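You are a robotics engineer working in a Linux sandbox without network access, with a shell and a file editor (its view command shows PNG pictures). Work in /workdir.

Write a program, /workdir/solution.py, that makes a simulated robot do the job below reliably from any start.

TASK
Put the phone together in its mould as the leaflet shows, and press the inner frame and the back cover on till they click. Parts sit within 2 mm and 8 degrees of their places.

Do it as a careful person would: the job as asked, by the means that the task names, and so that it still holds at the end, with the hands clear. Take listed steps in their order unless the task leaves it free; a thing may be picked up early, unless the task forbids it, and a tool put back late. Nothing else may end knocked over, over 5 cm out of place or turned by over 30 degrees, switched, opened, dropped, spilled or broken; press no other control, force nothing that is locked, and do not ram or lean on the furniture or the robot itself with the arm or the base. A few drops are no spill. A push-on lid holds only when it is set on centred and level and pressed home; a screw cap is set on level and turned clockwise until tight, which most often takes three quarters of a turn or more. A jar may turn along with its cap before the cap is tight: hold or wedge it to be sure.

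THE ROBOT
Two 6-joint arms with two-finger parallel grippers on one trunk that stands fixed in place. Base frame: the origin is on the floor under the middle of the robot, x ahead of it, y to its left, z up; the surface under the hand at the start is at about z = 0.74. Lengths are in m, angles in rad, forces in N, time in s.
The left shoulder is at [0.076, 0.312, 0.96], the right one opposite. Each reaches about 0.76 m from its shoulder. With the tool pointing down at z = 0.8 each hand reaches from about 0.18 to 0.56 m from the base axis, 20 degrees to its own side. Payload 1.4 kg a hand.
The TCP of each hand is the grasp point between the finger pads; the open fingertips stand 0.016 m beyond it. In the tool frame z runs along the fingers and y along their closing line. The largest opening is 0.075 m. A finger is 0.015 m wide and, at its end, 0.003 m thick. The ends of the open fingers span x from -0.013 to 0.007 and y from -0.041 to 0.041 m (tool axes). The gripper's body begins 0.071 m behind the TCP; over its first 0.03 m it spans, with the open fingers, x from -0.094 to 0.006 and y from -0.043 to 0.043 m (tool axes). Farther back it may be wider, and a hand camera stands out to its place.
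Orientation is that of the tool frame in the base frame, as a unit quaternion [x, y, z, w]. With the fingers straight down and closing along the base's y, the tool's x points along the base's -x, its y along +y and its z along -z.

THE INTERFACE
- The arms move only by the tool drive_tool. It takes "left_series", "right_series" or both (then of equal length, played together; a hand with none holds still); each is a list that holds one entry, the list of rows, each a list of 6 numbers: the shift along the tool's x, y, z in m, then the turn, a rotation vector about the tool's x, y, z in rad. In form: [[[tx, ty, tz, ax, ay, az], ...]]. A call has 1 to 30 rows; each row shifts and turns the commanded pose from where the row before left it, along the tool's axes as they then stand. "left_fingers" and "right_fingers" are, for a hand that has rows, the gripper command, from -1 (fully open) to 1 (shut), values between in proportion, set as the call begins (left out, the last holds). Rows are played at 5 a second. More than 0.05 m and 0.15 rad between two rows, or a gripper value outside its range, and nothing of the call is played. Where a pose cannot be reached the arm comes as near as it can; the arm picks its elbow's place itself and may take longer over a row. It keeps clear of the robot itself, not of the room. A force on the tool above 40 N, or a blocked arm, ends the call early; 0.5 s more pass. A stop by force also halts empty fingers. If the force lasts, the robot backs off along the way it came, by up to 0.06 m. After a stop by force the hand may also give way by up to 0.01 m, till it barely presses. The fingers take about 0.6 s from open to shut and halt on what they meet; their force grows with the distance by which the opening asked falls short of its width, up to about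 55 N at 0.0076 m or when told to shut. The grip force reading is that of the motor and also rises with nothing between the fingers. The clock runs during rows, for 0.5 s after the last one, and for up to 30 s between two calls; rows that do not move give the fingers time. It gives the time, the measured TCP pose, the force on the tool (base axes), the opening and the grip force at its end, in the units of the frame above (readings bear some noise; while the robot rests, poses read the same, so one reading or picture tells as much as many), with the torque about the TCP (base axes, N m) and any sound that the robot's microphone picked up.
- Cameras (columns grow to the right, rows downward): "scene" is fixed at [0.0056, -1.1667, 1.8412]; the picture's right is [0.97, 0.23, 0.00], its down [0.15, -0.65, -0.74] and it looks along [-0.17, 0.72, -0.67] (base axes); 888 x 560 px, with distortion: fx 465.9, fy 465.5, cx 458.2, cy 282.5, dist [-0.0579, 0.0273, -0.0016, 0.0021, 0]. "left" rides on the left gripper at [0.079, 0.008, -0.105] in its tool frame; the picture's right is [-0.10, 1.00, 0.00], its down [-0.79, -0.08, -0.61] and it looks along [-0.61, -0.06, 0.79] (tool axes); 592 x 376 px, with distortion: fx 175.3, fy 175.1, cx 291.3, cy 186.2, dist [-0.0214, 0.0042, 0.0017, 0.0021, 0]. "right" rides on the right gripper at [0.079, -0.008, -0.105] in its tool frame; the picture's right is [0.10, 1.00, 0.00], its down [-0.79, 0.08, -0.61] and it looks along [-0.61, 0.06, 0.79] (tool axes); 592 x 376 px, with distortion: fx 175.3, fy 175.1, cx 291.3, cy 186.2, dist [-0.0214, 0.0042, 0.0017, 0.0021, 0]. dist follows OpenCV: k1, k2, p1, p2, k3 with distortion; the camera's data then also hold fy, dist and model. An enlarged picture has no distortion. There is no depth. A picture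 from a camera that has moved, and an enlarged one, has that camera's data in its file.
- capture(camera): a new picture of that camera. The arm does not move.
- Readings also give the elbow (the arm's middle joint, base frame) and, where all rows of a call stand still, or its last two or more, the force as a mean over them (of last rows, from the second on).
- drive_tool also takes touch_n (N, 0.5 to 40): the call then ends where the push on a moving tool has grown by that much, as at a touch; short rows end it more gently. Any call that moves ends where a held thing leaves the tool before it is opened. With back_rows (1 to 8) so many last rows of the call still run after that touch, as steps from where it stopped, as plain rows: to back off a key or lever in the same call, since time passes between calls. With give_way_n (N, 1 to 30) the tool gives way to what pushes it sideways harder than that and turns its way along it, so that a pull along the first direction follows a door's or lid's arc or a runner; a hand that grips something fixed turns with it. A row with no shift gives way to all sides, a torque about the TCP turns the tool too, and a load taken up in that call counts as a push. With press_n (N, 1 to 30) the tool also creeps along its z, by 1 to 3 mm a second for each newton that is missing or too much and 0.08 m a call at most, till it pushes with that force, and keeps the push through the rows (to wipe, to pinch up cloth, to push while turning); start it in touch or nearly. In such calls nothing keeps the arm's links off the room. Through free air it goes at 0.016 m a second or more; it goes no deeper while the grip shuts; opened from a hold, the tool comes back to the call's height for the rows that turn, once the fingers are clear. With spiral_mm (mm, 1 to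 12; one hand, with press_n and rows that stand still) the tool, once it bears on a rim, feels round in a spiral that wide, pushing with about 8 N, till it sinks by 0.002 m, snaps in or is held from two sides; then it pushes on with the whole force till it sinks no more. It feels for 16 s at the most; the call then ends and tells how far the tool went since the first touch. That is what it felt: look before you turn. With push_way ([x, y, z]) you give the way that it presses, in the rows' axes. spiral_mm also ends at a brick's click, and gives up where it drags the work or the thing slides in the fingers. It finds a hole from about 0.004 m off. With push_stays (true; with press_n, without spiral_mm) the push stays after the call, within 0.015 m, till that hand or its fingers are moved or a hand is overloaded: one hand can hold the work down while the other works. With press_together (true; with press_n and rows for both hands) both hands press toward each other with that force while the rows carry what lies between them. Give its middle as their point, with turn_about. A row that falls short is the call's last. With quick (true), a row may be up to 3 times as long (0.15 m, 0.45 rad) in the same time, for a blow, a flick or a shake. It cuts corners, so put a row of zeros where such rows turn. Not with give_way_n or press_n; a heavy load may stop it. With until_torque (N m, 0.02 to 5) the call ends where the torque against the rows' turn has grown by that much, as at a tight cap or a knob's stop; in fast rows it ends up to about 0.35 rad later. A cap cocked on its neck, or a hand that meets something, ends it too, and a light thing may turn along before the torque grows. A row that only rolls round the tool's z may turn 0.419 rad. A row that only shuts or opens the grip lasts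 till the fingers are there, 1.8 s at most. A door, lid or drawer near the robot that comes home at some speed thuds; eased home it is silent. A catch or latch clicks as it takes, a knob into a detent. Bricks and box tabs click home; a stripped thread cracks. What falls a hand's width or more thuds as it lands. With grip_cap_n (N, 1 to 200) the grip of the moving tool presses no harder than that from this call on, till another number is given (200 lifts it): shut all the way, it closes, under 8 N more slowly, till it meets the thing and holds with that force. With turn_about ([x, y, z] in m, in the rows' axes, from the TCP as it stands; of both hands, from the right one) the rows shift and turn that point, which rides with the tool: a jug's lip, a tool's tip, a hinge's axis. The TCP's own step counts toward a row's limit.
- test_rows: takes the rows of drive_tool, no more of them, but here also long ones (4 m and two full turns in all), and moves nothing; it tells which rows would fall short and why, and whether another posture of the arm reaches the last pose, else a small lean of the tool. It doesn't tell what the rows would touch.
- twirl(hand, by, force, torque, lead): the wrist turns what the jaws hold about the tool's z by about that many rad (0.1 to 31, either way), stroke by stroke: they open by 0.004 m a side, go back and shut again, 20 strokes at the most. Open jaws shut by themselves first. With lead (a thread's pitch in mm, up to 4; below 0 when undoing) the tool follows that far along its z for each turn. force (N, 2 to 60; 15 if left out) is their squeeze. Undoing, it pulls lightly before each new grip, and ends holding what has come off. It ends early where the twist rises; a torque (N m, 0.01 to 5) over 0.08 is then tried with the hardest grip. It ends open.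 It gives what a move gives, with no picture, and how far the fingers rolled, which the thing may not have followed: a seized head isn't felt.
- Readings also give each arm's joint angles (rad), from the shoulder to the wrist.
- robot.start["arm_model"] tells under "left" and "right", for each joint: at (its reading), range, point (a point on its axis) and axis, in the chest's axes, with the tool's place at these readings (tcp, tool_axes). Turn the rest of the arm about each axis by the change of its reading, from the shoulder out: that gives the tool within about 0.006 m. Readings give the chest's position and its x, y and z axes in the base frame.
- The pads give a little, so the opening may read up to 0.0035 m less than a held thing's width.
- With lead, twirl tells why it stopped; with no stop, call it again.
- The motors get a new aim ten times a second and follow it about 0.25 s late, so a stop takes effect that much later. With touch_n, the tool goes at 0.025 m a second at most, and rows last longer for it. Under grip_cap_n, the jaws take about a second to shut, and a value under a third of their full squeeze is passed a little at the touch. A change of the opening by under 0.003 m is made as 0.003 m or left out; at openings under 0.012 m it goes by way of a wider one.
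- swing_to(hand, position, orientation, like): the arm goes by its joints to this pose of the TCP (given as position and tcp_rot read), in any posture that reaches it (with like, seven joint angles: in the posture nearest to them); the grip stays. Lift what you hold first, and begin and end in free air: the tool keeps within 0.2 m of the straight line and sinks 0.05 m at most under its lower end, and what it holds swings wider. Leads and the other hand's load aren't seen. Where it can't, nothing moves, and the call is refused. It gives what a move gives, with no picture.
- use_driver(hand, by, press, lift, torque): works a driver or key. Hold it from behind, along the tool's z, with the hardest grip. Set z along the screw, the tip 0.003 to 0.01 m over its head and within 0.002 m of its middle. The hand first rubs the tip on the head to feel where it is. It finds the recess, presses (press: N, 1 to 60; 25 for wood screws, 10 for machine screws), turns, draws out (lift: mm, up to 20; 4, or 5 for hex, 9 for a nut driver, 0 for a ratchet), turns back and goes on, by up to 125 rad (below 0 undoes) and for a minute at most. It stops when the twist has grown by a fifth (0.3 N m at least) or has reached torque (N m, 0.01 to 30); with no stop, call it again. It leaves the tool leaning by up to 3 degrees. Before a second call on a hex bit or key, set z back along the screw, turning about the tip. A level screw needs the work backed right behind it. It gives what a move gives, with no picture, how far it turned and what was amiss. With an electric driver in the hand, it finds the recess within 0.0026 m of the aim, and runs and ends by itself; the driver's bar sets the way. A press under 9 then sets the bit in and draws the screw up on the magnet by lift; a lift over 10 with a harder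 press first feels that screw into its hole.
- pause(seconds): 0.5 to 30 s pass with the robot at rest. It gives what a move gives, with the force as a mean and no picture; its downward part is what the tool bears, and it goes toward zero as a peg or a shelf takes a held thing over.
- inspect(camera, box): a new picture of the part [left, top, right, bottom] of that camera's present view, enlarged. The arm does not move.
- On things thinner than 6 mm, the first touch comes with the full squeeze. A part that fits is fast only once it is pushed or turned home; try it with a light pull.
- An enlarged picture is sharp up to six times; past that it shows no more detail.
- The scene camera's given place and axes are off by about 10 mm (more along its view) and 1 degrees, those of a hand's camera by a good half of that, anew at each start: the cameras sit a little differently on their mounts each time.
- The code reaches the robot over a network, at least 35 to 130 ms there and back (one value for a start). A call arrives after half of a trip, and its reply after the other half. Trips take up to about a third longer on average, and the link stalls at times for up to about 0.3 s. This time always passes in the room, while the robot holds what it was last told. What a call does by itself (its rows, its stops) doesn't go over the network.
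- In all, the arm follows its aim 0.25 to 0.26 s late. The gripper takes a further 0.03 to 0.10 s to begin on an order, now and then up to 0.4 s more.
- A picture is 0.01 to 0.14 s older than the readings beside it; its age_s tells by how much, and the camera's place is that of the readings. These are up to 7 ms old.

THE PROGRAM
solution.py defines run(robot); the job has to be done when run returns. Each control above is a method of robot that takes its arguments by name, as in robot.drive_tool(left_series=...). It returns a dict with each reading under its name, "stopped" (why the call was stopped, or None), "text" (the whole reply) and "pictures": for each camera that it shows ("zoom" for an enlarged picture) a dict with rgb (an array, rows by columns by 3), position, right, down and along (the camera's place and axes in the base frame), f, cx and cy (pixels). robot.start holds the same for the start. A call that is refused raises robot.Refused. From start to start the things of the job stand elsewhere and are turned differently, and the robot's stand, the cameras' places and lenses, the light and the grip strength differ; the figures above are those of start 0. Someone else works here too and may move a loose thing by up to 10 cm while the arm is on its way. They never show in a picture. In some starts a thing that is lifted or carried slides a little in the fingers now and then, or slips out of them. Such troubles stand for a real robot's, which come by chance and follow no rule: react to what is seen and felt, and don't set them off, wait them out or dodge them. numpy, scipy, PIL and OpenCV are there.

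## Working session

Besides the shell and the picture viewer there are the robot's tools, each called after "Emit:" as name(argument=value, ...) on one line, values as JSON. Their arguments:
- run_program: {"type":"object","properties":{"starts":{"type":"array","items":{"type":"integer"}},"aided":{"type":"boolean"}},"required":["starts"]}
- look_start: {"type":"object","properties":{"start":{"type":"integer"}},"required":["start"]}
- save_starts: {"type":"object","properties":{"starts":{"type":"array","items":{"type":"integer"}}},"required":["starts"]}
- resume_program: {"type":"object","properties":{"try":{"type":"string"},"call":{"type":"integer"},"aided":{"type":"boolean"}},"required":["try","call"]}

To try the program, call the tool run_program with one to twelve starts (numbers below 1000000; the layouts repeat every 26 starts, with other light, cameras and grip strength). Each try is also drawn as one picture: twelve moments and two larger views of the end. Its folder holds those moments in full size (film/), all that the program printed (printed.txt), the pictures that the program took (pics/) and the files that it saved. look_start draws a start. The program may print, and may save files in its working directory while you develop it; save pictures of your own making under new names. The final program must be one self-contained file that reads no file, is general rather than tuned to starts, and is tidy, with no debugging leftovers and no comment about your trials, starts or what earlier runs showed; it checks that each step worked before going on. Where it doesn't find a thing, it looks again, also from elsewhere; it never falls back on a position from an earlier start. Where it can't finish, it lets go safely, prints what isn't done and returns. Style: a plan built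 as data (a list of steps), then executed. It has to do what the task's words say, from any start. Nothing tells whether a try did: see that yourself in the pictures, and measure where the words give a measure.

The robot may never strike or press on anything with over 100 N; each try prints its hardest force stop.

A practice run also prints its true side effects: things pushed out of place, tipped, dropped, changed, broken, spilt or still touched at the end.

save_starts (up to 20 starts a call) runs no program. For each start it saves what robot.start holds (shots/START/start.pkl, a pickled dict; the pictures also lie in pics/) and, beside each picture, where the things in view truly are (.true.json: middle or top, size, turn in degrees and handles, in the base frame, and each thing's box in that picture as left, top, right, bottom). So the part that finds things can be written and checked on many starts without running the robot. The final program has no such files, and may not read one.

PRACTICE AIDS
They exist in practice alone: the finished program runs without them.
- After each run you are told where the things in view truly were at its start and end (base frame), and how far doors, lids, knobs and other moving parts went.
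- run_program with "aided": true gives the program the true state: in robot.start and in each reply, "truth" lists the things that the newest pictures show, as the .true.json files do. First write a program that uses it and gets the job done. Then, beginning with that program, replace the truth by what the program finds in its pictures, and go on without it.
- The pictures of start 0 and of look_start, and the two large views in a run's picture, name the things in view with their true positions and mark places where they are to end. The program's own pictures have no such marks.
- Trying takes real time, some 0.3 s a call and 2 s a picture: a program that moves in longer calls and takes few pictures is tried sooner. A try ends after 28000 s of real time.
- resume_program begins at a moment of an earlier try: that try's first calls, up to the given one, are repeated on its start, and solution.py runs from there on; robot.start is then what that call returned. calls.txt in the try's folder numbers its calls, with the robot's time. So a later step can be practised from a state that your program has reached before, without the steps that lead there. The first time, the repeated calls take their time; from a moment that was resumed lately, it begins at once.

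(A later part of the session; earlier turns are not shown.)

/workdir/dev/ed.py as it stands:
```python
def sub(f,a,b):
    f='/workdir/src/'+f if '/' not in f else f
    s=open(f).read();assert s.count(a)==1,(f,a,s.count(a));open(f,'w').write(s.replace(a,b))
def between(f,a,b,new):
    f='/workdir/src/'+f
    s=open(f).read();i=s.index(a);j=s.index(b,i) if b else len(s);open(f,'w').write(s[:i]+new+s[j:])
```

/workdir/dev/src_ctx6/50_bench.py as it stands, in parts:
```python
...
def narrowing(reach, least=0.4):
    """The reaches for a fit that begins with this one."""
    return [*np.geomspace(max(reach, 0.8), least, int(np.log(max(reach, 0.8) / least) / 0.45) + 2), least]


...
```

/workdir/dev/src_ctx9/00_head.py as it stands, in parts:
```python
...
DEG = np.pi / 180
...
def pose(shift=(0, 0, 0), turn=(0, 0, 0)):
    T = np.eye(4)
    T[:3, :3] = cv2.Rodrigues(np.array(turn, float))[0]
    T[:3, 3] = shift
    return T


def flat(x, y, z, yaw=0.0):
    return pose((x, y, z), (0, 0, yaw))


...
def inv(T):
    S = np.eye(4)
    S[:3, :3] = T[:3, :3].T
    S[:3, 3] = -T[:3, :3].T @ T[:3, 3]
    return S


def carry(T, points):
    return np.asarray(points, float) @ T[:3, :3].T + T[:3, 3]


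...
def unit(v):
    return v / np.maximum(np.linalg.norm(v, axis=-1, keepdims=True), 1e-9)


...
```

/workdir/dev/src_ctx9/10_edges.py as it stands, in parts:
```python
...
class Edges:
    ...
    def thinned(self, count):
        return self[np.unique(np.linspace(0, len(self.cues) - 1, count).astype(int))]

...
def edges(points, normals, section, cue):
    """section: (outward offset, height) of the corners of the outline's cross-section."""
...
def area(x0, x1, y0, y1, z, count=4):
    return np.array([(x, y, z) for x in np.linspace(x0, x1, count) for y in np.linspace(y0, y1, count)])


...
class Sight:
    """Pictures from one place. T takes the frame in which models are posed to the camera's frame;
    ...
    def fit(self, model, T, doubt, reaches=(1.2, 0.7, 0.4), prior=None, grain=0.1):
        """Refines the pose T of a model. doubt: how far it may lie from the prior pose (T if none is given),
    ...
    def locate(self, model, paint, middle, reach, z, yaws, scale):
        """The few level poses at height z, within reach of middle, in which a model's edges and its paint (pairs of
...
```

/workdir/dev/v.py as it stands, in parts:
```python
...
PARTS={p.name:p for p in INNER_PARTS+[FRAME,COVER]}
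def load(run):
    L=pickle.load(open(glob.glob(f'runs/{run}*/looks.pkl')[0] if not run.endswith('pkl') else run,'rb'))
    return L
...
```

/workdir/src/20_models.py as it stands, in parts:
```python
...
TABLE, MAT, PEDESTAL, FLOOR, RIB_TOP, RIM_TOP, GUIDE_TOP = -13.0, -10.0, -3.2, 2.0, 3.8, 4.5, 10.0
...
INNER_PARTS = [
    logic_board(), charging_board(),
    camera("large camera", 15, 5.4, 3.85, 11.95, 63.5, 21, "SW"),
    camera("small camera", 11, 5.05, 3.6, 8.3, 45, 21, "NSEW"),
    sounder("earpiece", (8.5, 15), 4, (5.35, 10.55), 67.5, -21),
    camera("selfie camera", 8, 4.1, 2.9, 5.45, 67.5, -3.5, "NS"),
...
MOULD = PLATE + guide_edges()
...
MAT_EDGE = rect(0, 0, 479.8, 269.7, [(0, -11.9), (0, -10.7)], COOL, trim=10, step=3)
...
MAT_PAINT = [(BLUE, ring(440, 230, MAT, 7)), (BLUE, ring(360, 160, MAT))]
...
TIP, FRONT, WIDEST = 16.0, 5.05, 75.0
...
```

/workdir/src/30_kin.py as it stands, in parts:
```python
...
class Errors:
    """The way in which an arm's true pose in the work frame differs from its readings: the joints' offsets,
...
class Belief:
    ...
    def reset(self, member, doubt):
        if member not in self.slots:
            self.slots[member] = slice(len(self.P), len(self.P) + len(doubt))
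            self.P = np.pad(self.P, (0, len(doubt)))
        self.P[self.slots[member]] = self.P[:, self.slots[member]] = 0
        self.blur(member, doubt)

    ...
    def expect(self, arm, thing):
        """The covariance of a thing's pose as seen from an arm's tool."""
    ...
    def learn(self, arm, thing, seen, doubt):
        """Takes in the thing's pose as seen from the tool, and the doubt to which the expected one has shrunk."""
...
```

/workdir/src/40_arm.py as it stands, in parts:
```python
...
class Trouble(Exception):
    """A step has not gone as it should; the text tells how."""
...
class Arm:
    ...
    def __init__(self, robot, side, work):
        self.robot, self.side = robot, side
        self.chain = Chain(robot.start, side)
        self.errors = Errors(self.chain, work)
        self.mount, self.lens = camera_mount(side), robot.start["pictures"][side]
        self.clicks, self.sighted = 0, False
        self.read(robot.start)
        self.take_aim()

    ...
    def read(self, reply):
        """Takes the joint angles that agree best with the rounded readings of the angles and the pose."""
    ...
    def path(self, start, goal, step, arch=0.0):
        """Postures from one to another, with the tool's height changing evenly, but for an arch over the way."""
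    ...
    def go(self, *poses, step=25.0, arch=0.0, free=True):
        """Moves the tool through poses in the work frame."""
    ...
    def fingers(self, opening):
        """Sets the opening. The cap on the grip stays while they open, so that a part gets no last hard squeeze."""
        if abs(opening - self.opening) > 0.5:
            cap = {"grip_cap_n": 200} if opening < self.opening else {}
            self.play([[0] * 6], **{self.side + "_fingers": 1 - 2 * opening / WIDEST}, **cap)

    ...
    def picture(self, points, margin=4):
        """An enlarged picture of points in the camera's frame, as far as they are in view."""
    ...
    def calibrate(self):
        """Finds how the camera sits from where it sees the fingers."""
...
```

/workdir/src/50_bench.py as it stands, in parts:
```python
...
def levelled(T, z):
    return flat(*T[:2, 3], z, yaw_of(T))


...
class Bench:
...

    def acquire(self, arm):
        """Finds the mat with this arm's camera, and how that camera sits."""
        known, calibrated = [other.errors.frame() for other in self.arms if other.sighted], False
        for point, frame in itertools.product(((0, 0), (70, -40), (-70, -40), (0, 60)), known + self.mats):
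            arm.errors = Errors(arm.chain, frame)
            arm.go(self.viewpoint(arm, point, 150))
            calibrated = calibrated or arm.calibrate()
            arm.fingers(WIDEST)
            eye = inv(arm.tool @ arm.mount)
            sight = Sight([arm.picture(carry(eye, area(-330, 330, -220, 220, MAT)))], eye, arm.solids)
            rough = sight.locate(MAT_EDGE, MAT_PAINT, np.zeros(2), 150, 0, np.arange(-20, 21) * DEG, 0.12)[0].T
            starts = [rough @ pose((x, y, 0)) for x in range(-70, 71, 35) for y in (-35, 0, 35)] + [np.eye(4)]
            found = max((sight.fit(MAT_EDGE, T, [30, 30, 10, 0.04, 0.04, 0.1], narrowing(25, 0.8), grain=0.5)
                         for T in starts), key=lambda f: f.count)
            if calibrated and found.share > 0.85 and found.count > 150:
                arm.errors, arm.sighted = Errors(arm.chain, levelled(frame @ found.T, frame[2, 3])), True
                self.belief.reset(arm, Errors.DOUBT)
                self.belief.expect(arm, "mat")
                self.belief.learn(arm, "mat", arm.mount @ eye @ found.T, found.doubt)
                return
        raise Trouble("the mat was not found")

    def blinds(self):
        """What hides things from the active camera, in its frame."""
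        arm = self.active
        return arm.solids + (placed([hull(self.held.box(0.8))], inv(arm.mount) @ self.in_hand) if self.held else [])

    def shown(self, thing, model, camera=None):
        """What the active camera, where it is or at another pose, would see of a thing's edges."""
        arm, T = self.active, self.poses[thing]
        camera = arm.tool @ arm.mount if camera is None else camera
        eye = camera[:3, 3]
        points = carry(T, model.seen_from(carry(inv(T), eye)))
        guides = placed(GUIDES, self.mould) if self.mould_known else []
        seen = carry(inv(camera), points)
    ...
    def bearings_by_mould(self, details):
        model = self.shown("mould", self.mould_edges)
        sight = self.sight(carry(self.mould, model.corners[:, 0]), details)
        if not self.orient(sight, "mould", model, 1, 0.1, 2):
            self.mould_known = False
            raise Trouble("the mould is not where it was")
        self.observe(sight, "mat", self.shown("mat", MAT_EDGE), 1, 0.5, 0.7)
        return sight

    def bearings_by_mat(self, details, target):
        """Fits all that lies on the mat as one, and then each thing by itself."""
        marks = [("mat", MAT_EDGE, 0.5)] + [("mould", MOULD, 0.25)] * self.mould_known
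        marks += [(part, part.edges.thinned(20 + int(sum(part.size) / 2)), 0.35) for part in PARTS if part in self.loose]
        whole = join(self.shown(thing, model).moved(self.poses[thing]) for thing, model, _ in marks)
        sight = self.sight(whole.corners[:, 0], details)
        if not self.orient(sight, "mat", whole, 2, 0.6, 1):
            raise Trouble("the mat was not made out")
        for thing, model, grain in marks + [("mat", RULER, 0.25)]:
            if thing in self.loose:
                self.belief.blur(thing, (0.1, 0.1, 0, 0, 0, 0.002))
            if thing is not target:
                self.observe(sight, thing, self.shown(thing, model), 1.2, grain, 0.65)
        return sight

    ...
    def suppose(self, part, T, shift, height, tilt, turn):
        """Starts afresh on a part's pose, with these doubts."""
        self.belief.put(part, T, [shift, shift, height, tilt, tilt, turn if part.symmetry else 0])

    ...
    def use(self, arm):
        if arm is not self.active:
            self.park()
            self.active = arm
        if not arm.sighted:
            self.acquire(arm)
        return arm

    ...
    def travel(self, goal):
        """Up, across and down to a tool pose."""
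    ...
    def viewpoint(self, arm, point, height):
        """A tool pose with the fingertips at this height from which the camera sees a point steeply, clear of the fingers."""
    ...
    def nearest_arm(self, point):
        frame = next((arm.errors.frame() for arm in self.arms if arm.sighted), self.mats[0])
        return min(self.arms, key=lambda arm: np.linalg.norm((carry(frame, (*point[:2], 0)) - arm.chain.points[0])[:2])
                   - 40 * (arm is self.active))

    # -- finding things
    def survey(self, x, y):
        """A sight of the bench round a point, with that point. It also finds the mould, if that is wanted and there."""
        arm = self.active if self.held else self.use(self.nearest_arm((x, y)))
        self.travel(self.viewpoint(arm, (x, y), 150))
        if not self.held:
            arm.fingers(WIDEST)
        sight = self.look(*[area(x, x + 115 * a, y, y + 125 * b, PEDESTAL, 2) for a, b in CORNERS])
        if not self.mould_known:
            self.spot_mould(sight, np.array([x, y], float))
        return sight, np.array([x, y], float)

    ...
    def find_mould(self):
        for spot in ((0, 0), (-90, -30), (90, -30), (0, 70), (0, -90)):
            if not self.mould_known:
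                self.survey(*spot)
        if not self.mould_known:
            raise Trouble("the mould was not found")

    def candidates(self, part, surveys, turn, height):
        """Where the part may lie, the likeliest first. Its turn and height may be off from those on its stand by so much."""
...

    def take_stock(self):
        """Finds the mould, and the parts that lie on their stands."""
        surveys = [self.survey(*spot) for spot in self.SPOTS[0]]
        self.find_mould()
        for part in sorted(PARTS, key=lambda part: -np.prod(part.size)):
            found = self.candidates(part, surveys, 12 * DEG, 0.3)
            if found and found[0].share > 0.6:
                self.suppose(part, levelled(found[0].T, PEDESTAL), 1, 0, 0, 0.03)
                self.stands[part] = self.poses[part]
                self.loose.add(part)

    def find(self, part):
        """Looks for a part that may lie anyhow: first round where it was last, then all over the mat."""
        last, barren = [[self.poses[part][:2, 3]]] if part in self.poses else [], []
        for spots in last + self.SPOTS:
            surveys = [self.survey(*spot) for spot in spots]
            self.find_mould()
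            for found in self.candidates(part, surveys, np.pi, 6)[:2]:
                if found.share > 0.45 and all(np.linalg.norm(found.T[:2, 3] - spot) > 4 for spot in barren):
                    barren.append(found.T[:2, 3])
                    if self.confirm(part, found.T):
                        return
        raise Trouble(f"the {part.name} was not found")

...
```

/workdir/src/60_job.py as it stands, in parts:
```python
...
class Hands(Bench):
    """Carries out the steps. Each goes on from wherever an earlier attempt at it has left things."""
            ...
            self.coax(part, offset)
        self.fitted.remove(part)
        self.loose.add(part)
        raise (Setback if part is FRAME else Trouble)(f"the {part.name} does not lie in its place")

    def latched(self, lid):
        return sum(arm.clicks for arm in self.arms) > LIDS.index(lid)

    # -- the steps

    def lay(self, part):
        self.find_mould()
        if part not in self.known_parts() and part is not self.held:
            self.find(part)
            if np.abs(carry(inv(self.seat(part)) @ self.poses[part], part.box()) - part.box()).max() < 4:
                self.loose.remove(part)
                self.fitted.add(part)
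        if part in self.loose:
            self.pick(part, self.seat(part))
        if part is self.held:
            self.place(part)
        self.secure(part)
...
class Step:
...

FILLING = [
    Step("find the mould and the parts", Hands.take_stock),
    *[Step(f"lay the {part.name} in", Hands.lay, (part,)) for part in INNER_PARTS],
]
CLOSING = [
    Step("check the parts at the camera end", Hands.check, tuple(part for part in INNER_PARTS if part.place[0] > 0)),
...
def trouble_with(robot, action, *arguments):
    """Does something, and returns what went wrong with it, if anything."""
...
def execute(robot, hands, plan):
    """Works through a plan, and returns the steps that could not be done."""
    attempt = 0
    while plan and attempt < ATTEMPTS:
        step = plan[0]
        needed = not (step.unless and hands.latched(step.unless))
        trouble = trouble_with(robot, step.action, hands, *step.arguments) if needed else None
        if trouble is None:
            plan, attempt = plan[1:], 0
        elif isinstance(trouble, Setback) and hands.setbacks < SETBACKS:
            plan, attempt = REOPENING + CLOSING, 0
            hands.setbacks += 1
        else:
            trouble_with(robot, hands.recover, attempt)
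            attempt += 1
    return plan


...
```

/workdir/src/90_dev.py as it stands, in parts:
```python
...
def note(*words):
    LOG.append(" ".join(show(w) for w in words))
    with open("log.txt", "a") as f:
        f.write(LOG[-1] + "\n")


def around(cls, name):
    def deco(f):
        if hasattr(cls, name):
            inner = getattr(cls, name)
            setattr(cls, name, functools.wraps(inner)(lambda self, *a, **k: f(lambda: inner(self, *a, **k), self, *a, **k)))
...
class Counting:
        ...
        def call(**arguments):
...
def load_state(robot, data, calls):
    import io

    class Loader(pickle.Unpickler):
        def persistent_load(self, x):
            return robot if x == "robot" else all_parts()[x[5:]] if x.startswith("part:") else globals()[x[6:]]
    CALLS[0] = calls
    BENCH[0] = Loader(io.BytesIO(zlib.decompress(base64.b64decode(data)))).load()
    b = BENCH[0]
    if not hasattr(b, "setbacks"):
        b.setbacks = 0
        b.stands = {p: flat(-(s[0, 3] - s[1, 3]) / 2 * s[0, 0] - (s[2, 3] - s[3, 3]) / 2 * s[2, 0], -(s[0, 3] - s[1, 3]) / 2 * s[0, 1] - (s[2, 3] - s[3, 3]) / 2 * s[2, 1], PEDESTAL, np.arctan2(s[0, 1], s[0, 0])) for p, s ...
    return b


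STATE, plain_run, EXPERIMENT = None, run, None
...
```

```bash
cd /workdir; for s in 144 150 148 136; do echo "=== $s"; grep -n -B7 -A5 TROUBLE runs/046_start$s/log.txt | cut -c1-210 | head -75; done
```

```text
=== 144
221-  L78r t655 c403 tip [ 0.3 93.8  0.4] d [ 0.4  0.3 -0. ] !all 0.61/299 all 0.62/299 !mat 0.46/6 mou 0.88/95 +-!bat 0.57/124 [0.71 89.17 -3.17 -0.00 0.00 2.35] bat 0.56/122 [0.75 89.18 -3.20 0.00 0.00 2.42] 
222-  HOPS 8 first [ 0.4 -2.3 -2.8] rms [0.2 1.3 2.2] bias [-0.   0.1 -0.2 -0.  -0.  -0.1]
223-  CLOSED at [-0.12 0.21 -0.01 -0.08 0.07 -0.08] opening 68.90 of 70 kick [-0.1  0.8  1.2]
224-  L79r t660 c407 tip [-0.1 94.6  2.1] d [-0.3  0.1  0.5] all 0.70/272 !mat 0.16/7 mou 0.90/95 +-!bat 0.66/135 [0.66 89.16 -3.11 0.38 -0.10 2.57] bat 0.87/176 [0.39 87.28 -2.28 0.06 -0.32 2.30] 
225-     held 1.00/99 68.90 [0.34 0.02 -0.46 0.00 0.33 0.03] to seat [6.90 107.51 -4.28 0.06 -0.32 2.58]
226-  IN HAND [2.61 0.18 0.74 0.30 0.02 0.07]
227-  AIM right c 409
228:TROUBLE the right arm was stopped: stopped in row 11 (right hand): the held thing left the tool; the commanded pose is now the measured one c 410
229-  RELEASE battery [0.76 0.06 11.62 -0.25 -0.42 0.12] spare 4.00 c 410
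230-     kick [-0.3 -0.3 -0.2]
231-STATE battery 413
232-  L80r t675 c420 tip [ 27.5 -71.5 148.6] d [-0.3 -0.2 -1.8] all 0.63/605 mat 1.00/356 !mou 0.56/175 -+rul 1.00/69 
233-cand battery ((0.68 -7.87 -19.11 1.58 -0.14) (0.54 -6.23 -43.89 7.76 -0.09) (0.47 58.08 0.18 1.27 -179.96))
--
280-STATE press inner frame 497
281-  L98r t818 c502 tip [ -0.6 -19.2  18.4] d [0.7 0.8 0.5] mou 0.82/205 mat 1.00/91 
282-  AIM right c 503
283-  L99r t823 c506 tip [ -4.6 -22.3  10.9] d [-0.3 -0.5 -0.8] mou 0.92/191 mat 1.00/85 
284-  L100r t837 c512 tip [ -4.4 -19.3  13.3] d [-0.2  0.1  0.7] mou 0.90/199 mat 1.00/89 
285-  HOPS 6 first [ 0.1 -1.6 -4.5] rms [0.7 1.1 1.3] bias [-0.  -0.1 -0.2  0.1 -0.1 -0.1]
286-  AIM right c 517
287:TROUBLE the right arm was stopped: stopped in row 6 (right hand): the arm was blocked (hand on something outside); the commanded pose is now the measured one c 518
288-STATE press inner frame 520
289-  L101r t854 c523 tip [ -4.1 -20.6  21.6] d [ 0.4  0.1 -0.1] mou 0.92/198 mat 1.00/88 
290-  AIM right c 524
291-  L102r t859 c527 tip [ -4.3 -21.4  15.6] d [-0.7 -0.2 -0.3] mou 0.90/197 mat 1.00/88 
292-  L103r t862 c529 tip [ -3.9 -20.   13.2] d [-0.1 -0.   0.5] mou 0.90/199 mat 1.00/87 
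=== 150
287-STATE press inner frame 483
288-  L102l t767 c487 tip [  1.7 -18.9  20.1] d [-3.1  1.  -0.9] mou 0.94/185 mat 1.00/90 
289-  AIM left c 488
290-  L103l t772 c491 tip [  5.7 -21.6  16.5] d [ 0.9 -0.3 -0.1] mou 0.95/196 mat 1.00/89 
291-  L104l t776 c493 tip [  4.9 -19.9  11.8] d [-0.6 -0.  -0.2] mou 0.94/188 mat 1.00/88 
292-  HOPS 2 first [-0.5 -1.2  0.8] rms [0.2 0.1 0.1] bias [-0.   0.1 -0.1 -0.2  0.   0. ]
293-  AIM left c 498
294:TROUBLE the left arm was stopped: stopped in row 6 (left hand): the arm was blocked (hand on something outside); the commanded pose is now the measured one c 499
295-STATE press inner frame 501
296-  L105l t792 c504 tip [  5.4 -20.8  20.5] d [-0.2  0.  -0.2] mou 0.95/193 mat 1.00/90 
297-  AIM left c 505
298-  L106l t797 c508 tip [  5.1 -21.1  16.8] d [0.7 0.1 0.6] mou 0.95/199 mat 1.00/91 
299-  L107l t806 c512 tip [  5.6 -19.8  11.8] d [-0.2 -0.1 -0.3] mou 0.95/189 mat 1.00/88 
=== 148
20-PICK logic board left spot [0.00 0.00 0.20 0.00 0.00 90.00] roll/pitch [-0. -9.] elbows (1.07 1.23) cost 8.13 cpu 0.82 c 28
21-  L3l t58 c32 tip [148.8 -73.4  20.3] d [-0.8  1.  -1.5] all 0.75/611 mat 0.93/155 mou 0.75/179 -+++-++rul 1.00/58 log 0.92/183 [149.82 -74.67 -3.20 0.00 0.00 3.00] 
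22-  AIM left c 33
23-  L4l t64 c37 tip [148.8 -74.4   1.2] d [ 0.2  0.3 -0.2] all 0.81/628 mat 0.97/144 mou 0.81/176 ++++-++rul 1.00/54 log 0.88/175 [149.85 -74.70 -3.20 0.00 0.00 3.03] 
24-  L5l t70 c41 tip [149.5 -73.8  -2.5] d [-0.1 -0.5 -0.2] all 0.79/606 mat 1.00/144 mou 0.84/182 ++++-+-rul 1.00/53 log 1.00/200 [149.86 -74.77 -3.20 0.00 0.00 3.04] 
25-  HOPS 3 first [-1.1 -1.3 -0.4] rms [0.4 0.5 1.9] bias [ 0.  -0.2  0.1 -0.1 -0.   0.1]
26-  CLOSED at [-0.29 0.32 -0.29 -0.08 0.09 0.04] opening 15.00 of 30 kick [1.5 1.2 2.3]
27:TROUBLE the fingers did not shut on the logic board c 43
28-STATE logic board 45
29-  L6l t85 c53 tip [ 119.7 -111.6  151.1] d [ 0.3 -1.4  0.4] all 0.81/807 mat 1.00/284 mou 0.96/294 -+++-++rul 1.00/49 
30-cand logic board ((0.89 145.92 -75.16 -3.55 3.22) (0.36 146.64 -90.06 -3.25 3.10) (0.34 144.99 -60.11 -3.40 3.34))
31-  L7l t91 c56 tip [155.2 -63.4  33.5] d [-1.   1.  -0.1] all 0.81/460 mat 1.00/143 mou 0.95/147 -+++-+rul 1.00/30 log 0.96/192 [146.06 -74.79 -3.70 0.41 -0.50 3.31] 
32-  L8l t94 c59 tip [213.6 -99.   32.2] d [-1.1 -0.8 -1.2] all 0.80/348 mat 1.00/104 mou 0.93/112 -++--rul 1.00/25 log 0.99/199 [145.90 -74.90 -3.43 0.22 -0.28 3.31] 
=== 136
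22-  L3l t74 c40 tip [141.9 -76.4   8.6] d [-3.8 -0.1 -2.5] all 0.82/597 mat 0.91/145 mou 0.75/165 ++++++rul 1.00/53 log 0.89/178 [149.90 -74.97 -3.20 0.00 0.00 3.01] 
23-  AIM left c 41
24-  L4l t81 c45 tip [149.9 -73.5   2.4] d [0.  0.2 0.3] all 0.82/610 mat 0.96/137 mou 0.79/170 ++++-++rul 1.00/48 !log 0.73/160 [149.89 -74.97 -3.20 0.00 -0.00 3.00] log 0.76/162 [149.89 -74.96 -3.20 0.00 0.00
25-  L5l t93 c51 tip [150.3 -73.7  -2. ] d [ 0.  -0.2 -0.2] all 0.82/595 mat 0.97/134 mou 0.74/163 ++++-++rul 1.00/47 !log 0.72/159 [149.87 -74.98 -3.20 0.00 -0.00 2.99] log 0.72/159 [149.87 -74.99 -3.20 0.00 0
26-  HOPS 5 first [ 0.1 -1.2 -0.4] rms [1.2 0.5 1.3] bias [-0.   0.1 -0.3  0.1 -0.   0. ]
27-  CLOSED at [-1.18 -0.53 -0.50 0.18 0.30 -0.23] opening 29.00 of 30 kick [-1.5  0.5 -3.6]
28-  L6l t97 c55 tip [149.8 -74.2  -5.4] d [ 1.  -1.   0.2] all 0.82/555 mat 1.00/148 mou 0.82/180 +++++++rul 1.00/47 log 0.99/170 [149.81 -74.90 -2.97 0.63 -0.32 3.06] 
29:TROUBLE the fingers have a poor hold on the logic board c 55
30-STATE logic board 57
31-  L7r t114 c65 tip [ 168.7 -103.3  147. ] d [ 0.6  1.  -0.1] all 0.82/780 mat 0.99/363 mou 0.91/161 -++--++-+rul 0.89/79 
32-cand logic board ((0.87 150.05 -74.86 -3.60 3.31) (0.36 150.74 -89.49 -4.08 3.11) (0.35 149.17 -59.73 -3.57 3.24))
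33-  L8r t120 c68 tip [142.1 -63.8  28.4] d [ 0.8 -1.1 -1.2] all 0.86/679 mat 0.97/260 mou 0.96/170 +-++++-+rul 0.78/69 log 0.99/199 [149.59 -74.61 -3.79 0.36 0.39 3.04] 
34-  L9r t123 c71 tip [ 82.5 -98.3  27.9] d [ 1.1  0.  -0.8] all 0.82/559 mat 1.00/245 mou 0.90/138 +++--+rul 0.89/79 log 0.99/199 [149.76 -74.78 -3.32 0.07 0.07 3.06] 
--
142-     held 0.93/56 10.10 [-0.14 -0.01 0.19 -0.01 -0.06 -0.00] to seat [-1.08 -1.45 5.41 0.18 3.30 0.09]
143-  L54r t474 c295 tip [45.8  5.9  7.1] d [ 0.7  0.1 -0.4] mou 0.78/636 mat 0.89/24 
144-     held 0.92/55 10.10 [-0.14 -0.01 0.19 -0.01 -0.09 -0.00] to seat [0.40 0.27 3.39 0.52 3.06 0.00]
145-  HOPS 4 first [ 0.1 -0.7 -1.8] rms [0.6 0.7 1.3] bias [-0.1 -0.   0.1 -0.  -0.1  0. ]
146-  RELEASE small camera [0.54 0.25 3.38 0.19 -0.17 -0.00] spare 2 c 295
147-     kick [-0.1 -0.2 -0.4]
148-  L55r t481 c300 tip [47.3  4.  16.4] d [-0.5 -0.2  0.4] mou 0.78/659 mat 1.00/27 !sma 0.71/57 [45.55 2.45 3.32 15.16 -0.32 -0.72] sma 0.64/54 [45.47 3.49 2.66 15.75 -0.38 -0.63] 
149:TROUBLE the small camera is not where it was c 305
150-  L56r t487 c305 tip [106.4  38.5  19.2] d [-0.   0.1  1. ] mou 0.76/526 !mat 0.00/0 !sma 0.35/28 [45.51 2.96 3.07 15.72 -0.28 -0.66] !sma 0.44/35 [45.67 2.26 2.39 15.60 -0.74 -0.94] 
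151-STATE small camera 305
152-  L57l t499 c313 tip [ 14.8 -55.9 148.4] d [ 3.  -1.3  1. ] all 0.79/835 mat 1.00/330 mou 0.98/308 ++++--rul 1.00/54 
153-cand small camera ((0.78 45.73 1.96 1.34 0.47) (0.51 -25.08 97.36 -1.66 1.83) (0.45 -32.03 107.83 -2.12 2.78))
154-  L58l t504 c316 tip [46.7  3.  28.4] d [ 0.6 -0.7 -0.7] mou 0.81/651 mat 1.00/27 sma 0.97/78 [45.10 1.30 2.53 1.36 -0.06 0.20] 
--
229-  RELEASE motor [0.17 -0.52 2.56 -0.11 0.08 -0.23] spare 8 c 446
230-     kick [ 0.1  0.1 -0.1]
231-  L90l t690 c451 tip [-59.5 -24.   17.1] d [ 0.1 -0.3  0.2] mou 0.85/596 !mat 0.00/0 mot 0.98/63 [-59.25 -24.39 2.06 0.36 -0.17 0.07] 
232-  L91l t697 c456 tip [-0.2 11.3 18. ] d [-1.2 -0.5  0.6] mou 0.88/698 !mat 0.00/0 mot 0.97/62 [-59.08 -23.82 1.71 0.50 -0.09 0.07] 
233-  OFFSET motor [-0.02 0.38 -0.29 0.50 -0.09 0.06] sd z 0.19 c 456
234-STATE loudspeaker 456
235-PICK loudspeaker left spot [9.60 0.00 0.70 0.00 0.00 0.00] roll/pitch [ 0. -9.] elbows (1.76 1.34) cost 9.47 cpu 0.48 c 456
236:TROUBLE the mat was not made out c 461
237-  L92l t705 c461 tip [-188.7  -74.5   21.6] d [0. 0. 0.] !all 0.43/236 !all 0.43/237 !all 0.43/247 
238-STATE loudspeaker 461
239-PICK loudspeaker left spot [9.60 0.00 0.70 0.00 0.00 0.00] roll/pitch [ 0. -9.] elbows (1.76 1.34) cost 9.47 cpu 0.47 c 461
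240:TROUBLE the mat was not made out c 464
241-  L93l t708 c464 tip [-188.8  -73.4   19.4] d [0. 0. 0.] !all 0.41/235 !all 0.41/236 !all 0.39/235 
242-STATE loudspeaker 464
243-PICK loudspeaker left spot [9.60 0.00 0.70 0.00 0.00 0.00] roll/pitch [ 0. -9.] elbows (1.76 1.34) cost 9.47 cpu 0.48 c 464
244-  L94l t711 c467 tip [-187.6  -72.9   19.5] d [ 1.4  1.4 -1.3] !all 0.46/253 !all 0.46/254 all 0.46/257 !mat 0.46/88 !mou 0.62/92 -rul 1.00/21 !lou 0.69/80 [-200.03 -75.40 -3.41 0.01 -0.07 5.57] lou 0.67/78
245-  AIM left c 468
--
320-PICK inner frame left spot [51.90 0.00 0.80 0.00 0.00 90.00] roll/pitch [ -0. -24.] elbows (0.94 1.25) cost 17.33 cpu 6.80 c 580
321-  L123l t886 c584 tip [-82.1  90.7  27.3] d [7.5 4.1 6.4] !all 0.27/229 !all 0.54/260 all 0.56/266 !mat 0.17/55 !mou 0.54/93 +!inn 0.74/220 [-144.72 83.47 -3.39 0.08 -0.02 0.20] inn 0.74/220 [-144.70 83.29 
322-  AIM left c 585
323-  L124l t893 c589 tip [-93.6  84.8   3. ] d [-0.6 -0.1  0. ] all 0.64/269 !mat 0.37/41 !mou 0.46/87 -inn 0.75/217 [-144.71 83.20 -3.20 0.00 0.00 0.23] 
324-  L125l t905 c595 tip [-93.1  87.1  -0.5] d [-0.1  0.2  0.2] all 0.64/262 !mat 0.42/39 !mou 0.33/82 -inn 0.82/236 [-144.72 83.16 -3.20 0.00 0.00 0.24] 
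325-  HOPS 5 first [-0.2 -1.8 -0.7] rms [0.6 1.3 2.8] bias [ 0.   0.  -0.2 -0.  -0.  -0. ]
326-  CLOSED at [0.44 0.25 -0.13 0.14 -0.20 0.12] opening 44.40 of 45.40 kick [-1.4 -0.1 -0.2]
327:TROUBLE the mat was not made out c 599
328-  L126l t909 c599 tip [-94.5  86.9  -0.7] d [0. 0. 0.] !all 0.16/153 !all 0.40/176 !all 0.35/175 
329-STATE inner frame 601
330-  L127l t919 c609 tip [-155.5   11.3  148.1] d [-1.6 -0.6 -0.8] all 0.83/591 mat 0.88/259 mou 0.95/279 +rul 1.00/19 
331-cand inner frame ((0.82 -151.37 83.76 -2.62 0.36) (0.37 -57.05 63.40 -4.71 -177.87) (0.35 -90.66 128.52 -15.12 -89.18))
332-  L128l t919 c611 tip [-155.5   11.4  148. ] d [-0.1  0.1 -0.1] all 0.90/646 mat 0.92/269 mou 0.91/269 +rul 1.00/19 inn 0.87/258 [-151.28 83.93 -2.66 0.18 0.07 0.35] 
--
360-  L140l t985 c658 tip [ -5.3 -20.8  13.1] d [-0.  -0.1 -0. ] mou 0.94/204 mat 1.00/95 
361-  L141l t988 c660 tip [ -4.7 -20.4  12.1] d [-0.3  0.2  0.1] mou 0.95/207 mat 1.00/96 
362-  HOPS 2 first [-0.5 -0.8 -1.7] rms [0.3 0.6 1.3] bias [-0.  -0.1  0.1 -0.3 -0.  -0.1]
363-  HEARD snap c 663
364-  PUSH clicks 1 calls 3 tip [ -3.  -18.6   8.5]
365-STATE back cover 665
366-PICK back cover right spot [53.50 20.00 1.80 0.00 0.00 90.00] roll/pitch [  0. -33.] elbows (0.99 1.09) cost 18.58 cpu 8.07 c 665
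367:TROUBLE the back cover is not where it was c 671
368-  L142r t1020 c671 tip [205.3 109.8  22.8] d [1.5 0.9 1.1] !all 0.60/159 all 0.60/158 mat 0.98/106 mou 0.91/20 !bac 0.45/139 [148.04 85.97 -3.73 0.03 -0.01 -0.27] !bac 0.54/152 [148.03 86.16 -3.78 0.01 0.03
369-STATE back cover 671
370-  L143r t1025 c678 tip [186.3  -0.9 145.3] d [-0.2 -0.9 -0.4] all 0.95/648 mat 1.00/396 mou 0.94/272 rul 0.97/69 
371-cand back cover ((0.89 147.74 85.76 -4.17 0.13) (0.44 19.07 -0.61 -6.10 -179.96) (0.23 123.95 50.70 -7.09 -166.06))
372-  L144r t1030 c681 tip [146.9  89.3  32. ] d [0.5 0.5 0.4] all 0.98/378 mat 1.00/228 mou 0.94/149 bac 0.92/236 [147.95 85.58 -3.66 -0.40 0.06 -0.04] 
```

```bash
cd /workdir; cat dev/v.py | head -30; cat > dev/dr.py <<'E'
from common import *
from v import load
import glob
rows=[]
for d in sorted(glob.glob('runs/046_*')):
    L=load(d[5:])
    first={}
    for i,(a,b) in enumerate(zip(L,L[1:])):
        if 'tool' not in a: continue
        eye=(a['tool']@a['mount'])[:3,3]
        for n,T in a['loose'].items():
            if n in b['loose']:
                dd=(b['loose'][n]-T)[:2,3];ray=T[:3,3]-eye
                el=np.degrees(np.arctan2(-ray[2],np.hypot(*ray[:2])))
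                tg=any(f['name']==n for f in a['fits'])
                rows.append((n,tg,el,np.linalg.norm(ray),dd@unit(ray[:2]),np.linalg.norm(dd),d[-3:],i))
for n in [p.name for p in PARTS]:
    print(n)
    for lo,hi in ((0,20),(20,25),(25,30),(30,35),(35,45),(45,90)):
        r=np.array([x[4:6] for x in rows if x[0]==n and not x[1] and lo<=x[2]<hi and x[5]>0.01]).reshape(-1,2)
        if len(r): print('   ',lo,hi,len(r),'along mean %.2f rms %.2f max %.2f'%(r[:,0].mean(),np.sqrt((r[:,1]**2).mean()),r[:,1].max()))
E
python3 dev/dr.py
```

```text
"""v.py run k1 k2 ... : close-ups of looks (k = last picture, k.i picture i)"""
from common import *
PARTS={p.name:p for p in INNER_PARTS+[FRAME,COVER]}
def load(run):
    L=pickle.load(open(glob.glob(f'runs/{run}*/looks.pkl')[0] if not run.endswith('pkl') else run,'rb'))
    return L
def pics(l): return [Picture(dict(p,rgb=cv2.imdecode(p['png'],1))) for p in l['pictures']]
if __name__=='__main__':
    ims=[];plain='-p' in sys.argv;K=2 if '-2' in sys.argv else 1
    for a in [a for a in sys.argv[1:] if a[0]!='-']:
        if '_' in a: L=load(a);continue
        k,_,i=a.partition('.');l=L[int(k)];p=pics(l)[int(i or -1)]
        im=cv2.resize(p.rgb.astype(np.uint8),None,fx=K,fy=K,interpolation=cv2.INTER_CUBIC)
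        if not plain:
            for q in l['fits']:
                if q['model']: draw(p,Edges(**q['model']),q['eye']@q['found']['T'],(),(255,0,0),im,K)
                elif i=='0': draw(p,MAT_EDGE if q['name']=='mat' else MOULD,q['eye']@q['found']['T'],l['solids'],(0,255,0),im,K)
        cv2.putText(im,a,(3,16),0,.6,(255,255,0),2);ims.append(im)
    sheet(ims,'pics/a.png',3 if K==1 else 2)
logic board
charging board
    0 20 8 along mean -0.06 rms 0.09 max 0.22
    20 25 1 along mean -0.11 rms 0.19 max 0.19
    25 30 2 along mean -0.00 rms 0.09 max 0.12
large camera
    0 20 20 along mean 0.01 rms 0.03 max 0.05
    20 25 4 along mean 0.01 rms 0.06 max 0.08
    25 30 9 along mean -0.00 rms 0.03 max 0.08
    30 35 11 along mean -0.05 rms 0.11 max 0.26
    35 45 13 along mean -0.10 rms 0.23 max 0.50
    45 90 11 along mean -0.05 rms 0.10 max 0.25
small camera
    0 20 12 along mean 0.06 rms 0.12 max 0.33
    20 25 3 along mean -0.02 rms 0.12 max 0.21
    25 30 2 along mean 0.08 rms 0.13 max 0.19
    30 35 3 along mean -0.04 rms 0.24 max 0.39
    35 45 12 along mean -0.17 rms 0.33 max 0.85
    45 90 13 along mean -0.04 rms 0.11 max 0.24
earpiece
    20 25 3 along mean -0.02 rms 0.05 max 0.06
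    25 30 4 along mean -0.01 rms 0.02 max 0.03
    30 35 21 along mean -0.03 rms 0.03 max 0.05
    35 45 27 along mean -0.03 rms 0.06 max 0.18
    45 90 47 along mean -0.04 rms 0.10 max 0.32
selfie camera
    0 20 10 along mean 0.01 rms 0.02 max 0.04
    20 25 2 along mean -0.02 rms 0.03 max 0.04
    25 30 6 along mean -0.01 rms 0.03 max 0.05
    30 35 10 along mean -0.01 rms 0.03 max 0.06
    35 45 41 along mean -0.02 rms 0.09 max 0.37
    45 90 67 along mean -0.01 rms 0.09 max 0.52
motor
    0 20 27 along mean -0.04 rms 0.11 max 0.43
    20 25 9 along mean -0.13 rms 0.35 max 0.83
    25 30 7 along mean -0.05 rms 0.06 max 0.10
    30 35 16 along mean -0.09 rms 0.14 max 0.41
    35 45 6 along mean -0.02 rms 0.07 max 0.12
    45 90 14 along mean -0.04 rms 0.09 max 0.24
loudspeaker
    0 20 1 along mean 0.00 rms 0.01 max 0.01
    20 25 3 along mean -0.04 rms 0.08 max 0.13
    25 30 1 along mean -0.01 rms 0.01 max 0.01
    30 35 2 along mean -0.17 rms 0.26 max 0.36
    35 45 22 along mean -0.03 rms 0.08 max 0.28
    45 90 51 along mean 0.01 rms 0.11 max 0.38
battery
    0 20 58 along mean 0.04 rms 0.16 max 0.81
    20 25 25 along mean 0.04 rms 0.23 max 0.81
    25 30 15 along mean -0.06 rms 0.16 max 0.52
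    30 35 8 along mean -0.02 rms 0.06 max 0.15
    35 45 7 along mean -0.07 rms 0.24 max 0.48
    45 90 5 along mean -0.03 rms 0.08 max 0.18
inner frame
    0 20 80 along mean -0.23 rms 0.49 max 2.45
    20 25 21 along mean -0.14 rms 0.50 max 1.98
    25 30 15 along mean -0.01 rms 0.06 max 0.15
    30 35 6 along mean 0.05 rms 0.16 max 0.39
    35 45 8 along mean 0.14 rms 0.29 max 0.67
    45 90 1 along mean -0.02 rms 0.02 max 0.02
back cover
    0 20 84 along mean -0.01 rms 0.12 max 0.88
    20 25 44 along mean 0.02 rms 0.14 max 0.53
    25 30 27 along mean -0.00 rms 0.11 max 0.41
    30 35 31 along mean -0.01 rms 0.09 max 0.36
    35 45 49 along mean -0.06 rms 0.21 max 0.83
    45 90 11 along mean -0.02 rms 0.15 max 0.39
```

```bash
cd /workdir; cat dev/ed.py; cat > /tmp/e.py <<'E'
import sys; sys.path.insert(0,'dev')
from ed import *
B='src/50_bench.py';J='src/60_job.py';A='src/40_arm.py'
between(B,'    def acquire(self, arm):','    def blinds(self):','''    def acquire(self, arm):
        """Finds the mat with this arm's camera, and how that camera sits."""
        for point, frame in itertools.product(((0, 0), (70, -40), (-70, -40), (0, 60)), self.mats):
            arm.errors = Errors(arm.chain, frame)
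            arm.go(self.viewpoint(arm, point, 150))
            arm.calibrated = arm.calibrated or arm.calibrate()
            self.clear_view()
            eye = inv(arm.tool @ arm.mount)
            sight = Sight([arm.picture(carry(eye, area(-330, 330, -220, 220, MAT)))], eye, self.blinds())
            rough = sight.locate(MAT_EDGE, MAT_PAINT, np.zeros(2), 150, 0, np.arange(-20, 21) * DEG, 0.12)[0].T
            starts = [rough @ pose((x, y, 0)) for x in range(-70, 71, 35) for y in (-35, 0, 35)] + [np.eye(4)]
            found = max((sight.fit(MAT_EDGE, T, [30, 30, 10, 0.04, 0.04, 0.1], narrowing(25, 0.8), grain=0.5)
                         for T in starts), key=lambda f: f.count)
            if arm.calibrated and found.share > 0.85 and found.count > 150:
                self.mats.insert(0, levelled(frame @ found.T, frame[2, 3]))
                arm.errors, arm.sighted = Errors(arm.chain, self.mats[0]), True
                self.belief.reset(arm, Errors.DOUBT)
                self.belief.expect(arm, "mat")
                self.belief.learn(arm, "mat", arm.mount @ eye @ found.T, found.doubt)
                return
        raise Trouble("the mat was not found")

    def lose_track(self):
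        """Gives up the places of the things on the mat or, if none are left to give up, that of the mat."""
        if not self.loose and not self.mould_known:
            for arm in self.arms:
                arm.sighted = False
        self.loose, self.mould_known = set(), False

    def clear_view(self):
        if not self.held:
            self.active.fingers(WIDEST)

''')
sub(B,'''        """Fits all that lies on the mat as one, and then each thing by itself."""
        marks = [("mat", MAT_EDGE, 0.5)] + [("mould", MOULD, 0.25)] * self.mould_known
        marks += [(part, part.edges.thinned(20 + int(sum(part.size) / 2)), 0.35) for part in PARTS if part in self.loose]
''','''        """Fits the mat and what lies on it as one, and then each thing by itself. Parts seen at a low slant are left out."""
        eye = (self.active.tool @ self.active.mount)[:3, 3]
        near = [part for part in PARTS if part in self.loose and unit(eye - self.poses[part][:3, 3])[2] > 0.46]
        marks = [("mat", MAT_EDGE, 0.5)] + [("mould", MOULD, 0.25)] * self.mould_known
        marks += [(part, part.edges.thinned(20 + int(sum(part.size) / 2)), 0.35) for part in near]
''')
sub(B,'''            raise Trouble("the mat was not made out")''','''            self.lose_track()
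            raise Trouble("the things on the mat are not where they were")''')
sub(B,'''            self.mould_known = False
            raise Trouble("the mould is not where it was")''','''            self.lose_track()
            raise Trouble("the mould is not where it was")''')
sub(B,'''        frame = next((arm.errors.frame() for arm in self.arms if arm.sighted), self.mats[0])
        return min(self.arms, key=lambda arm: np.linalg.norm((carry(frame, (*point[:2], 0)) - arm.chain.points[0])[:2])
                   - 40 * (arm is self.active))
''','''        spot = carry(self.mats[0], (*point[:2], 0))
        return min(self.arms, key=lambda arm: np.linalg.norm((spot - arm.chain.points[0])[:2]) - 40 * (arm is self.active))
''')
sub(B,'''        arm = self.active if self.held else self.use(self.nearest_arm((x, y)))
        self.travel(self.viewpoint(arm, (x, y), 150))
        if not self.held:
            arm.fingers(WIDEST)
''','''        arm = self.use(self.active if self.held else self.nearest_arm((x, y)))
        self.travel(self.viewpoint(arm, (x, y), 150))
        self.clear_view()
''')
between(B,'    def take_stock(self):','    def find(self, part):','''    def take_stock(self):
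        """Finds the mould and the parts that lie on their stands, unless it is known where things are."""
        if self.mould_known:
            return
        surveys = [self.survey(*spot) for spot in self.SPOTS[0]]
        self.find_mould()
        for part in sorted(set(PARTS) - self.fitted - {self.held}, key=lambda part: -np.prod(part.size)):
            for found in self.candidates(part, surveys, 12 * DEG, 0.3)[:1]:
                T = levelled(found.T, PEDESTAL)
                if found.share > 0.6 and np.linalg.norm((self.stands.setdefault(part, T) - T)[:2, 3]) < 5:
                    self.suppose(part, T, 1, 0, 0, 0.03)
                    self.loose.add(part)

''')
sub(A,'self.clicks, self.sighted = 0, False','self.clicks, self.calibrated, self.sighted = 0, False, False')
s=open(J).read()
s=s.replace('        self.find_mould()\n','')
open(J,'w').write(s)
sub(J,'''        trouble = trouble_with(robot, step.action, hands, *step.arguments) if needed else None
''','''        trouble = trouble_with(robot, hands.do, step) if needed else None
''')
sub(J,'''    # -- the steps
''','''    # -- the steps

    def do(self, step):
        self.take_stock()
        step.action(self, *step.arguments)
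''')
sub(J,'''FILLING = [
    Step("find the mould and the parts", Hands.take_stock),
    *[Step(f"lay the {part.name} in", Hands.lay, (part,)) for part in INNER_PARTS],
]
''','''FILLING = [Step(f"lay the {part.name} in", Hands.lay, (part,)) for part in INNER_PARTS]
''')
E
python3 /tmp/e.py; grep -n "find_mould\|sighted" src/*.py exp/cont.py; cat exp/cont.py
```

```text
def sub(f,a,b):
    f='/workdir/src/'+f if '/' not in f else f
    s=open(f).read();assert s.count(a)==1,(f,a,s.count(a));open(f,'w').write(s.replace(a,b))
def between(f,a,b,new):
    f='/workdir/src/'+f
    s=open(f).read();i=s.index(a);j=s.index(b,i) if b else len(s);open(f,'w').write(s[:i]+new+s[j:])
src/40_arm.py:23:        self.clicks, self.sighted = 0, False
src/50_bench.py:78:        known, calibrated = [other.errors.frame() for other in self.arms if other.sighted], False
src/50_bench.py:91:                arm.errors, arm.sighted = Errors(arm.chain, levelled(frame @ found.T, frame[2, 3])), True
src/50_bench.py:204:        if not arm.sighted:
src/50_bench.py:211:            if arm.sighted:
src/50_bench.py:247:        frame = next((arm.errors.frame() for arm in self.arms if arm.sighted), self.mats[0])
src/50_bench.py:278:    def find_mould(self):
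src/50_bench.py:309:        self.find_mould()
src/50_bench.py:322:            self.find_mould()
src/60_job.py:252:        self.find_mould()
src/60_job.py:266:        self.find_mould()
src/60_job.py:278:        self.find_mould()
src/60_job.py:289:        self.find_mould()
src/60_job.py:302:        self.find_mould()
src/60_job.py:324:        if not arm or not arm.sighted:
LAST = {}


def truth(robot, tag, camera="left"):
    out = []
    for t in robot.capture(camera=camera).get("truth", []):
        if "leaflet" not in t["name"]:
            key = (t["tilt"], str(t["foot_top_z"]))
            if LAST.get(t["name"], key) != key:
                out.append(f'{t["name"][-11:]} {t["centre"]} {t["yaw"]} tilt {t["tilt"]} {t["foot_top_z"]};')
            LAST[t["name"]] = key
    note("TRUTH", tag, "c", CALLS[0], *out)


for name in ("pick", "place", "nudge", "press", "take_off"):
    @around(Hands, name)
    def _(call, self, *a, name=name):
        try:
            call()
        finally:
            truth(self.robot, "after " + name, self.active.side if self.active else "scene")
for step in FILLING + CLOSING + REOPENING:
    step.action = getattr(Hands, step.action.__name__)


def EXPERIMENT(hands):
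    truth(hands.robot, "scene", "scene")
    plan = [s for s in FILLING[1:] if s.arguments[0] not in hands.fitted]
    plan = plan + CLOSING if plan else CLOSING
    left = execute(hands.robot, hands, plan)
    trouble_with(hands.robot, hands.park)
    print("left", [s.text for s in left])Traceback (most recent call last):
  File "/tmp/e.py", line 4, in <module>
    between(B,'    def acquire(self, arm):','    def blinds(self):','''    def acquire(self, arm):
    ~~~~~~~^^^^^^^^^^^^^^^^^^^^^^^^^^^^^^^^^^^^^^^^^^^^^^^^^^^^^^^^^^^^^^^^^^^^^^^^^^^^^^^^^^^^^^^
            """Finds the mat with this arm's camera, and how that camera sits."""
            ^^^^^^^^^^^^^^^^^^^^^^^^^^^^^^^^^^^^^^^^^^^^^^^^^^^^^^^^^^^^^^^^^^^^^
    ...<30 lines>...
    
    
    ''')
    ^^^^
  File "/workdir/dev/ed.py", line 6, in between
    s=open(f).read();i=s.index(a);j=s.index(b,i) if b else len(s);open(f,'w').write(s[:i]+new+s[j:])
      ~~~~^^^
FileNotFoundError: [Errno 2] No such file or directory: '/workdir/src/src/50_bench.py'
```

```bash
cd /workdir; python3 - <<'E'
s=open('/tmp/e.py').read()
s=s.replace("B='src/50_bench.py';J='src/60_job.py';A='src/40_arm.py'","B='50_bench.py';J='60_job.py';A='40_arm.py'")
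s=s.replace("s=open(J).read()","s=open('src/'+J).read()").replace("open(J,'w')","open('src/'+J,'w')")
s=s.replace('''sub(B,\'\'\'            self.mould_known = False
            raise Trouble("the mould is not where it was")\'\'\',\'\'\'            self.lose_track()
            raise Trouble("the mould is not where it was")\'\'\')
''','')
s=s.replace('''        self.loose, self.mould_known = set(), False
''','''        self.loose, self.mould_known, self.stocked = set(), False, False
''')
s=s.replace('''        """Finds the mould and the parts that lie on their stands, unless it is known where things are."""
        if self.mould_known:
            return
''','''        """Finds the mould, and the parts that lie on their stands."""
''')
s=s.replace('''sorted(set(PARTS) - self.fitted - {self.held}, key''','''sorted(set(PARTS) - self.fitted, key''')
s=s.replace('''                    self.loose.add(part)

''','''                    self.loose.add(part)
        self.stocked = True

''')
s=s.replace('''        self.take_stock()
        step.action''','''        if not self.stocked and not self.held:
            self.take_stock()
        self.find_mould()
        step.action''')
s+='''
sub(B,'self.active, self.mould_known, self.was_low = None, False, False','self.active, self.mould_known, self.stocked, self.was_low = None, False, False, False')
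'''
open('/tmp/e.py','w').write(s)
E
python3 /tmp/e.py; sed -i 's/FILLING\[1:\]/FILLING/' exp/cont.py; python3 - <<'E'
import sys; sys.path.insert(0,'/workdir/dev')
from ed import *
sub('90_dev.py','''    return b

''','''    if not hasattr(b, "stocked"):
        b.stocked = True
        b.mats.insert(0, next(a.errors.frame() for a in b.arms if a.sighted))
        for a in b.arms:
            a.calibrated = a.sighted
    return b

''')
E
grep -n "find_mould\|sighted\|stocked" src/*.py; python3 -c "
import numpy as np,sys
sys.path.insert(0,'dev')
from common import *
print([(p.name,np.prod(p.size)) for p in PARTS])"
```

```text
src/40_arm.py:23:        self.clicks, self.calibrated, self.sighted = 0, False, False
src/50_bench.py:34:        self.active, self.mould_known, self.stocked, self.was_low = None, False, False, False
src/50_bench.py:91:                arm.errors, arm.sighted = Errors(arm.chain, self.mats[0]), True
src/50_bench.py:102:                arm.sighted = False
src/50_bench.py:103:        self.loose, self.mould_known, self.stocked = set(), False, False
src/50_bench.py:218:        if not arm.sighted:
src/50_bench.py:225:            if arm.sighted:
src/50_bench.py:290:    def find_mould(self):
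src/50_bench.py:321:        self.find_mould()
src/50_bench.py:328:        self.stocked = True
src/50_bench.py:335:            self.find_mould()
src/60_job.py:252:        if not self.stocked and not self.held:
src/60_job.py:254:        self.find_mould()
src/60_job.py:325:        if not arm or not arm.sighted:
src/90_dev.py:341:    if not hasattr(b, "stocked"):
src/90_dev.py:342:        b.stocked = True
src/90_dev.py:343:        b.mats.insert(0, next(a.errors.frame() for a in b.arms if a.sighted))
src/90_dev.py:345:            a.calibrated = a.sighted
[('logic board', np.float64(4095.0)), ('charging board', np.int64(2688)), ('large camera', np.float64(1215.0)), ('small camera', np.float64(611.05)), ('earpiece', np.float64(510.0)), ('selfie camera', np.float64(262.4)), ('motor', np.int64(400)), ('loudspeaker', np.float64(2006.4)), ('battery', np.int64(15680)), ('inner frame', np.float64(45900.0)), ('back cover', np.float64(15300.0))]
```

```bash
cd /workdir; cat dev/build.py; cat > exp/fault.py <<'E'
DONE = set()


def once(key):
    if key in DONE:
        return False
    DONE.add(key)
    note("FAULT", key)
    return True


def move_mat(self, T):
    for arm in self.arms:
        arm.errors.work = arm.errors.work @ T
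    self.mats = [m @ T for m in self.mats]


@around(Hands, "pick")
def _(call, self, part, goal):
    n = part.name
    if n == "charging board" and once("mat"):
        move_mat(self, flat(50, 30, 0, 8 * DEG))
    if n in ("earpiece", "battery", "inner frame", "back cover") and once(n):
        self.poses[part] = self.poses[part] @ flat(-25 * np.sign(self.poses[part][0, 3]), -20 * np.sign(self.poses[part][1, 3]), 0, 10 * DEG)
    call()
    if n == "large camera" and once("mould held"):
        self.poses["mould"] = self.mould @ flat(-40, 20, 0, 10 * DEG)
    if n == "small camera" and once("mat held"):
        move_mat(self, flat(-40, -50, 0, -8 * DEG))
E
python3 dev/build.py exp/fault.py; python3 -c "import solution"
```

```text
"""build.py [exp.py] [run call] : builds solution.py for development"""
import sys,glob,base64,zlib
a=sys.argv[1:]
s=''.join(open(f).read() for f in sorted(glob.glob('/workdir/src/*.py')))
if a and a[0].endswith('.py'): s+='\n\n'+open(a.pop(0)).read()
if a:
    d=open(glob.glob(f'/workdir/runs/{a[0]}*/state_{a[1]}.pkl')[0],'rb').read()
    s+=f'\nSTATE = ({base64.b64encode(zlib.compress(d))!r}, {a[1]})\n'
open('/workdir/solution.py','w').write(s)
compile(s,'solution.py','exec')
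print(len(s))
97170
```

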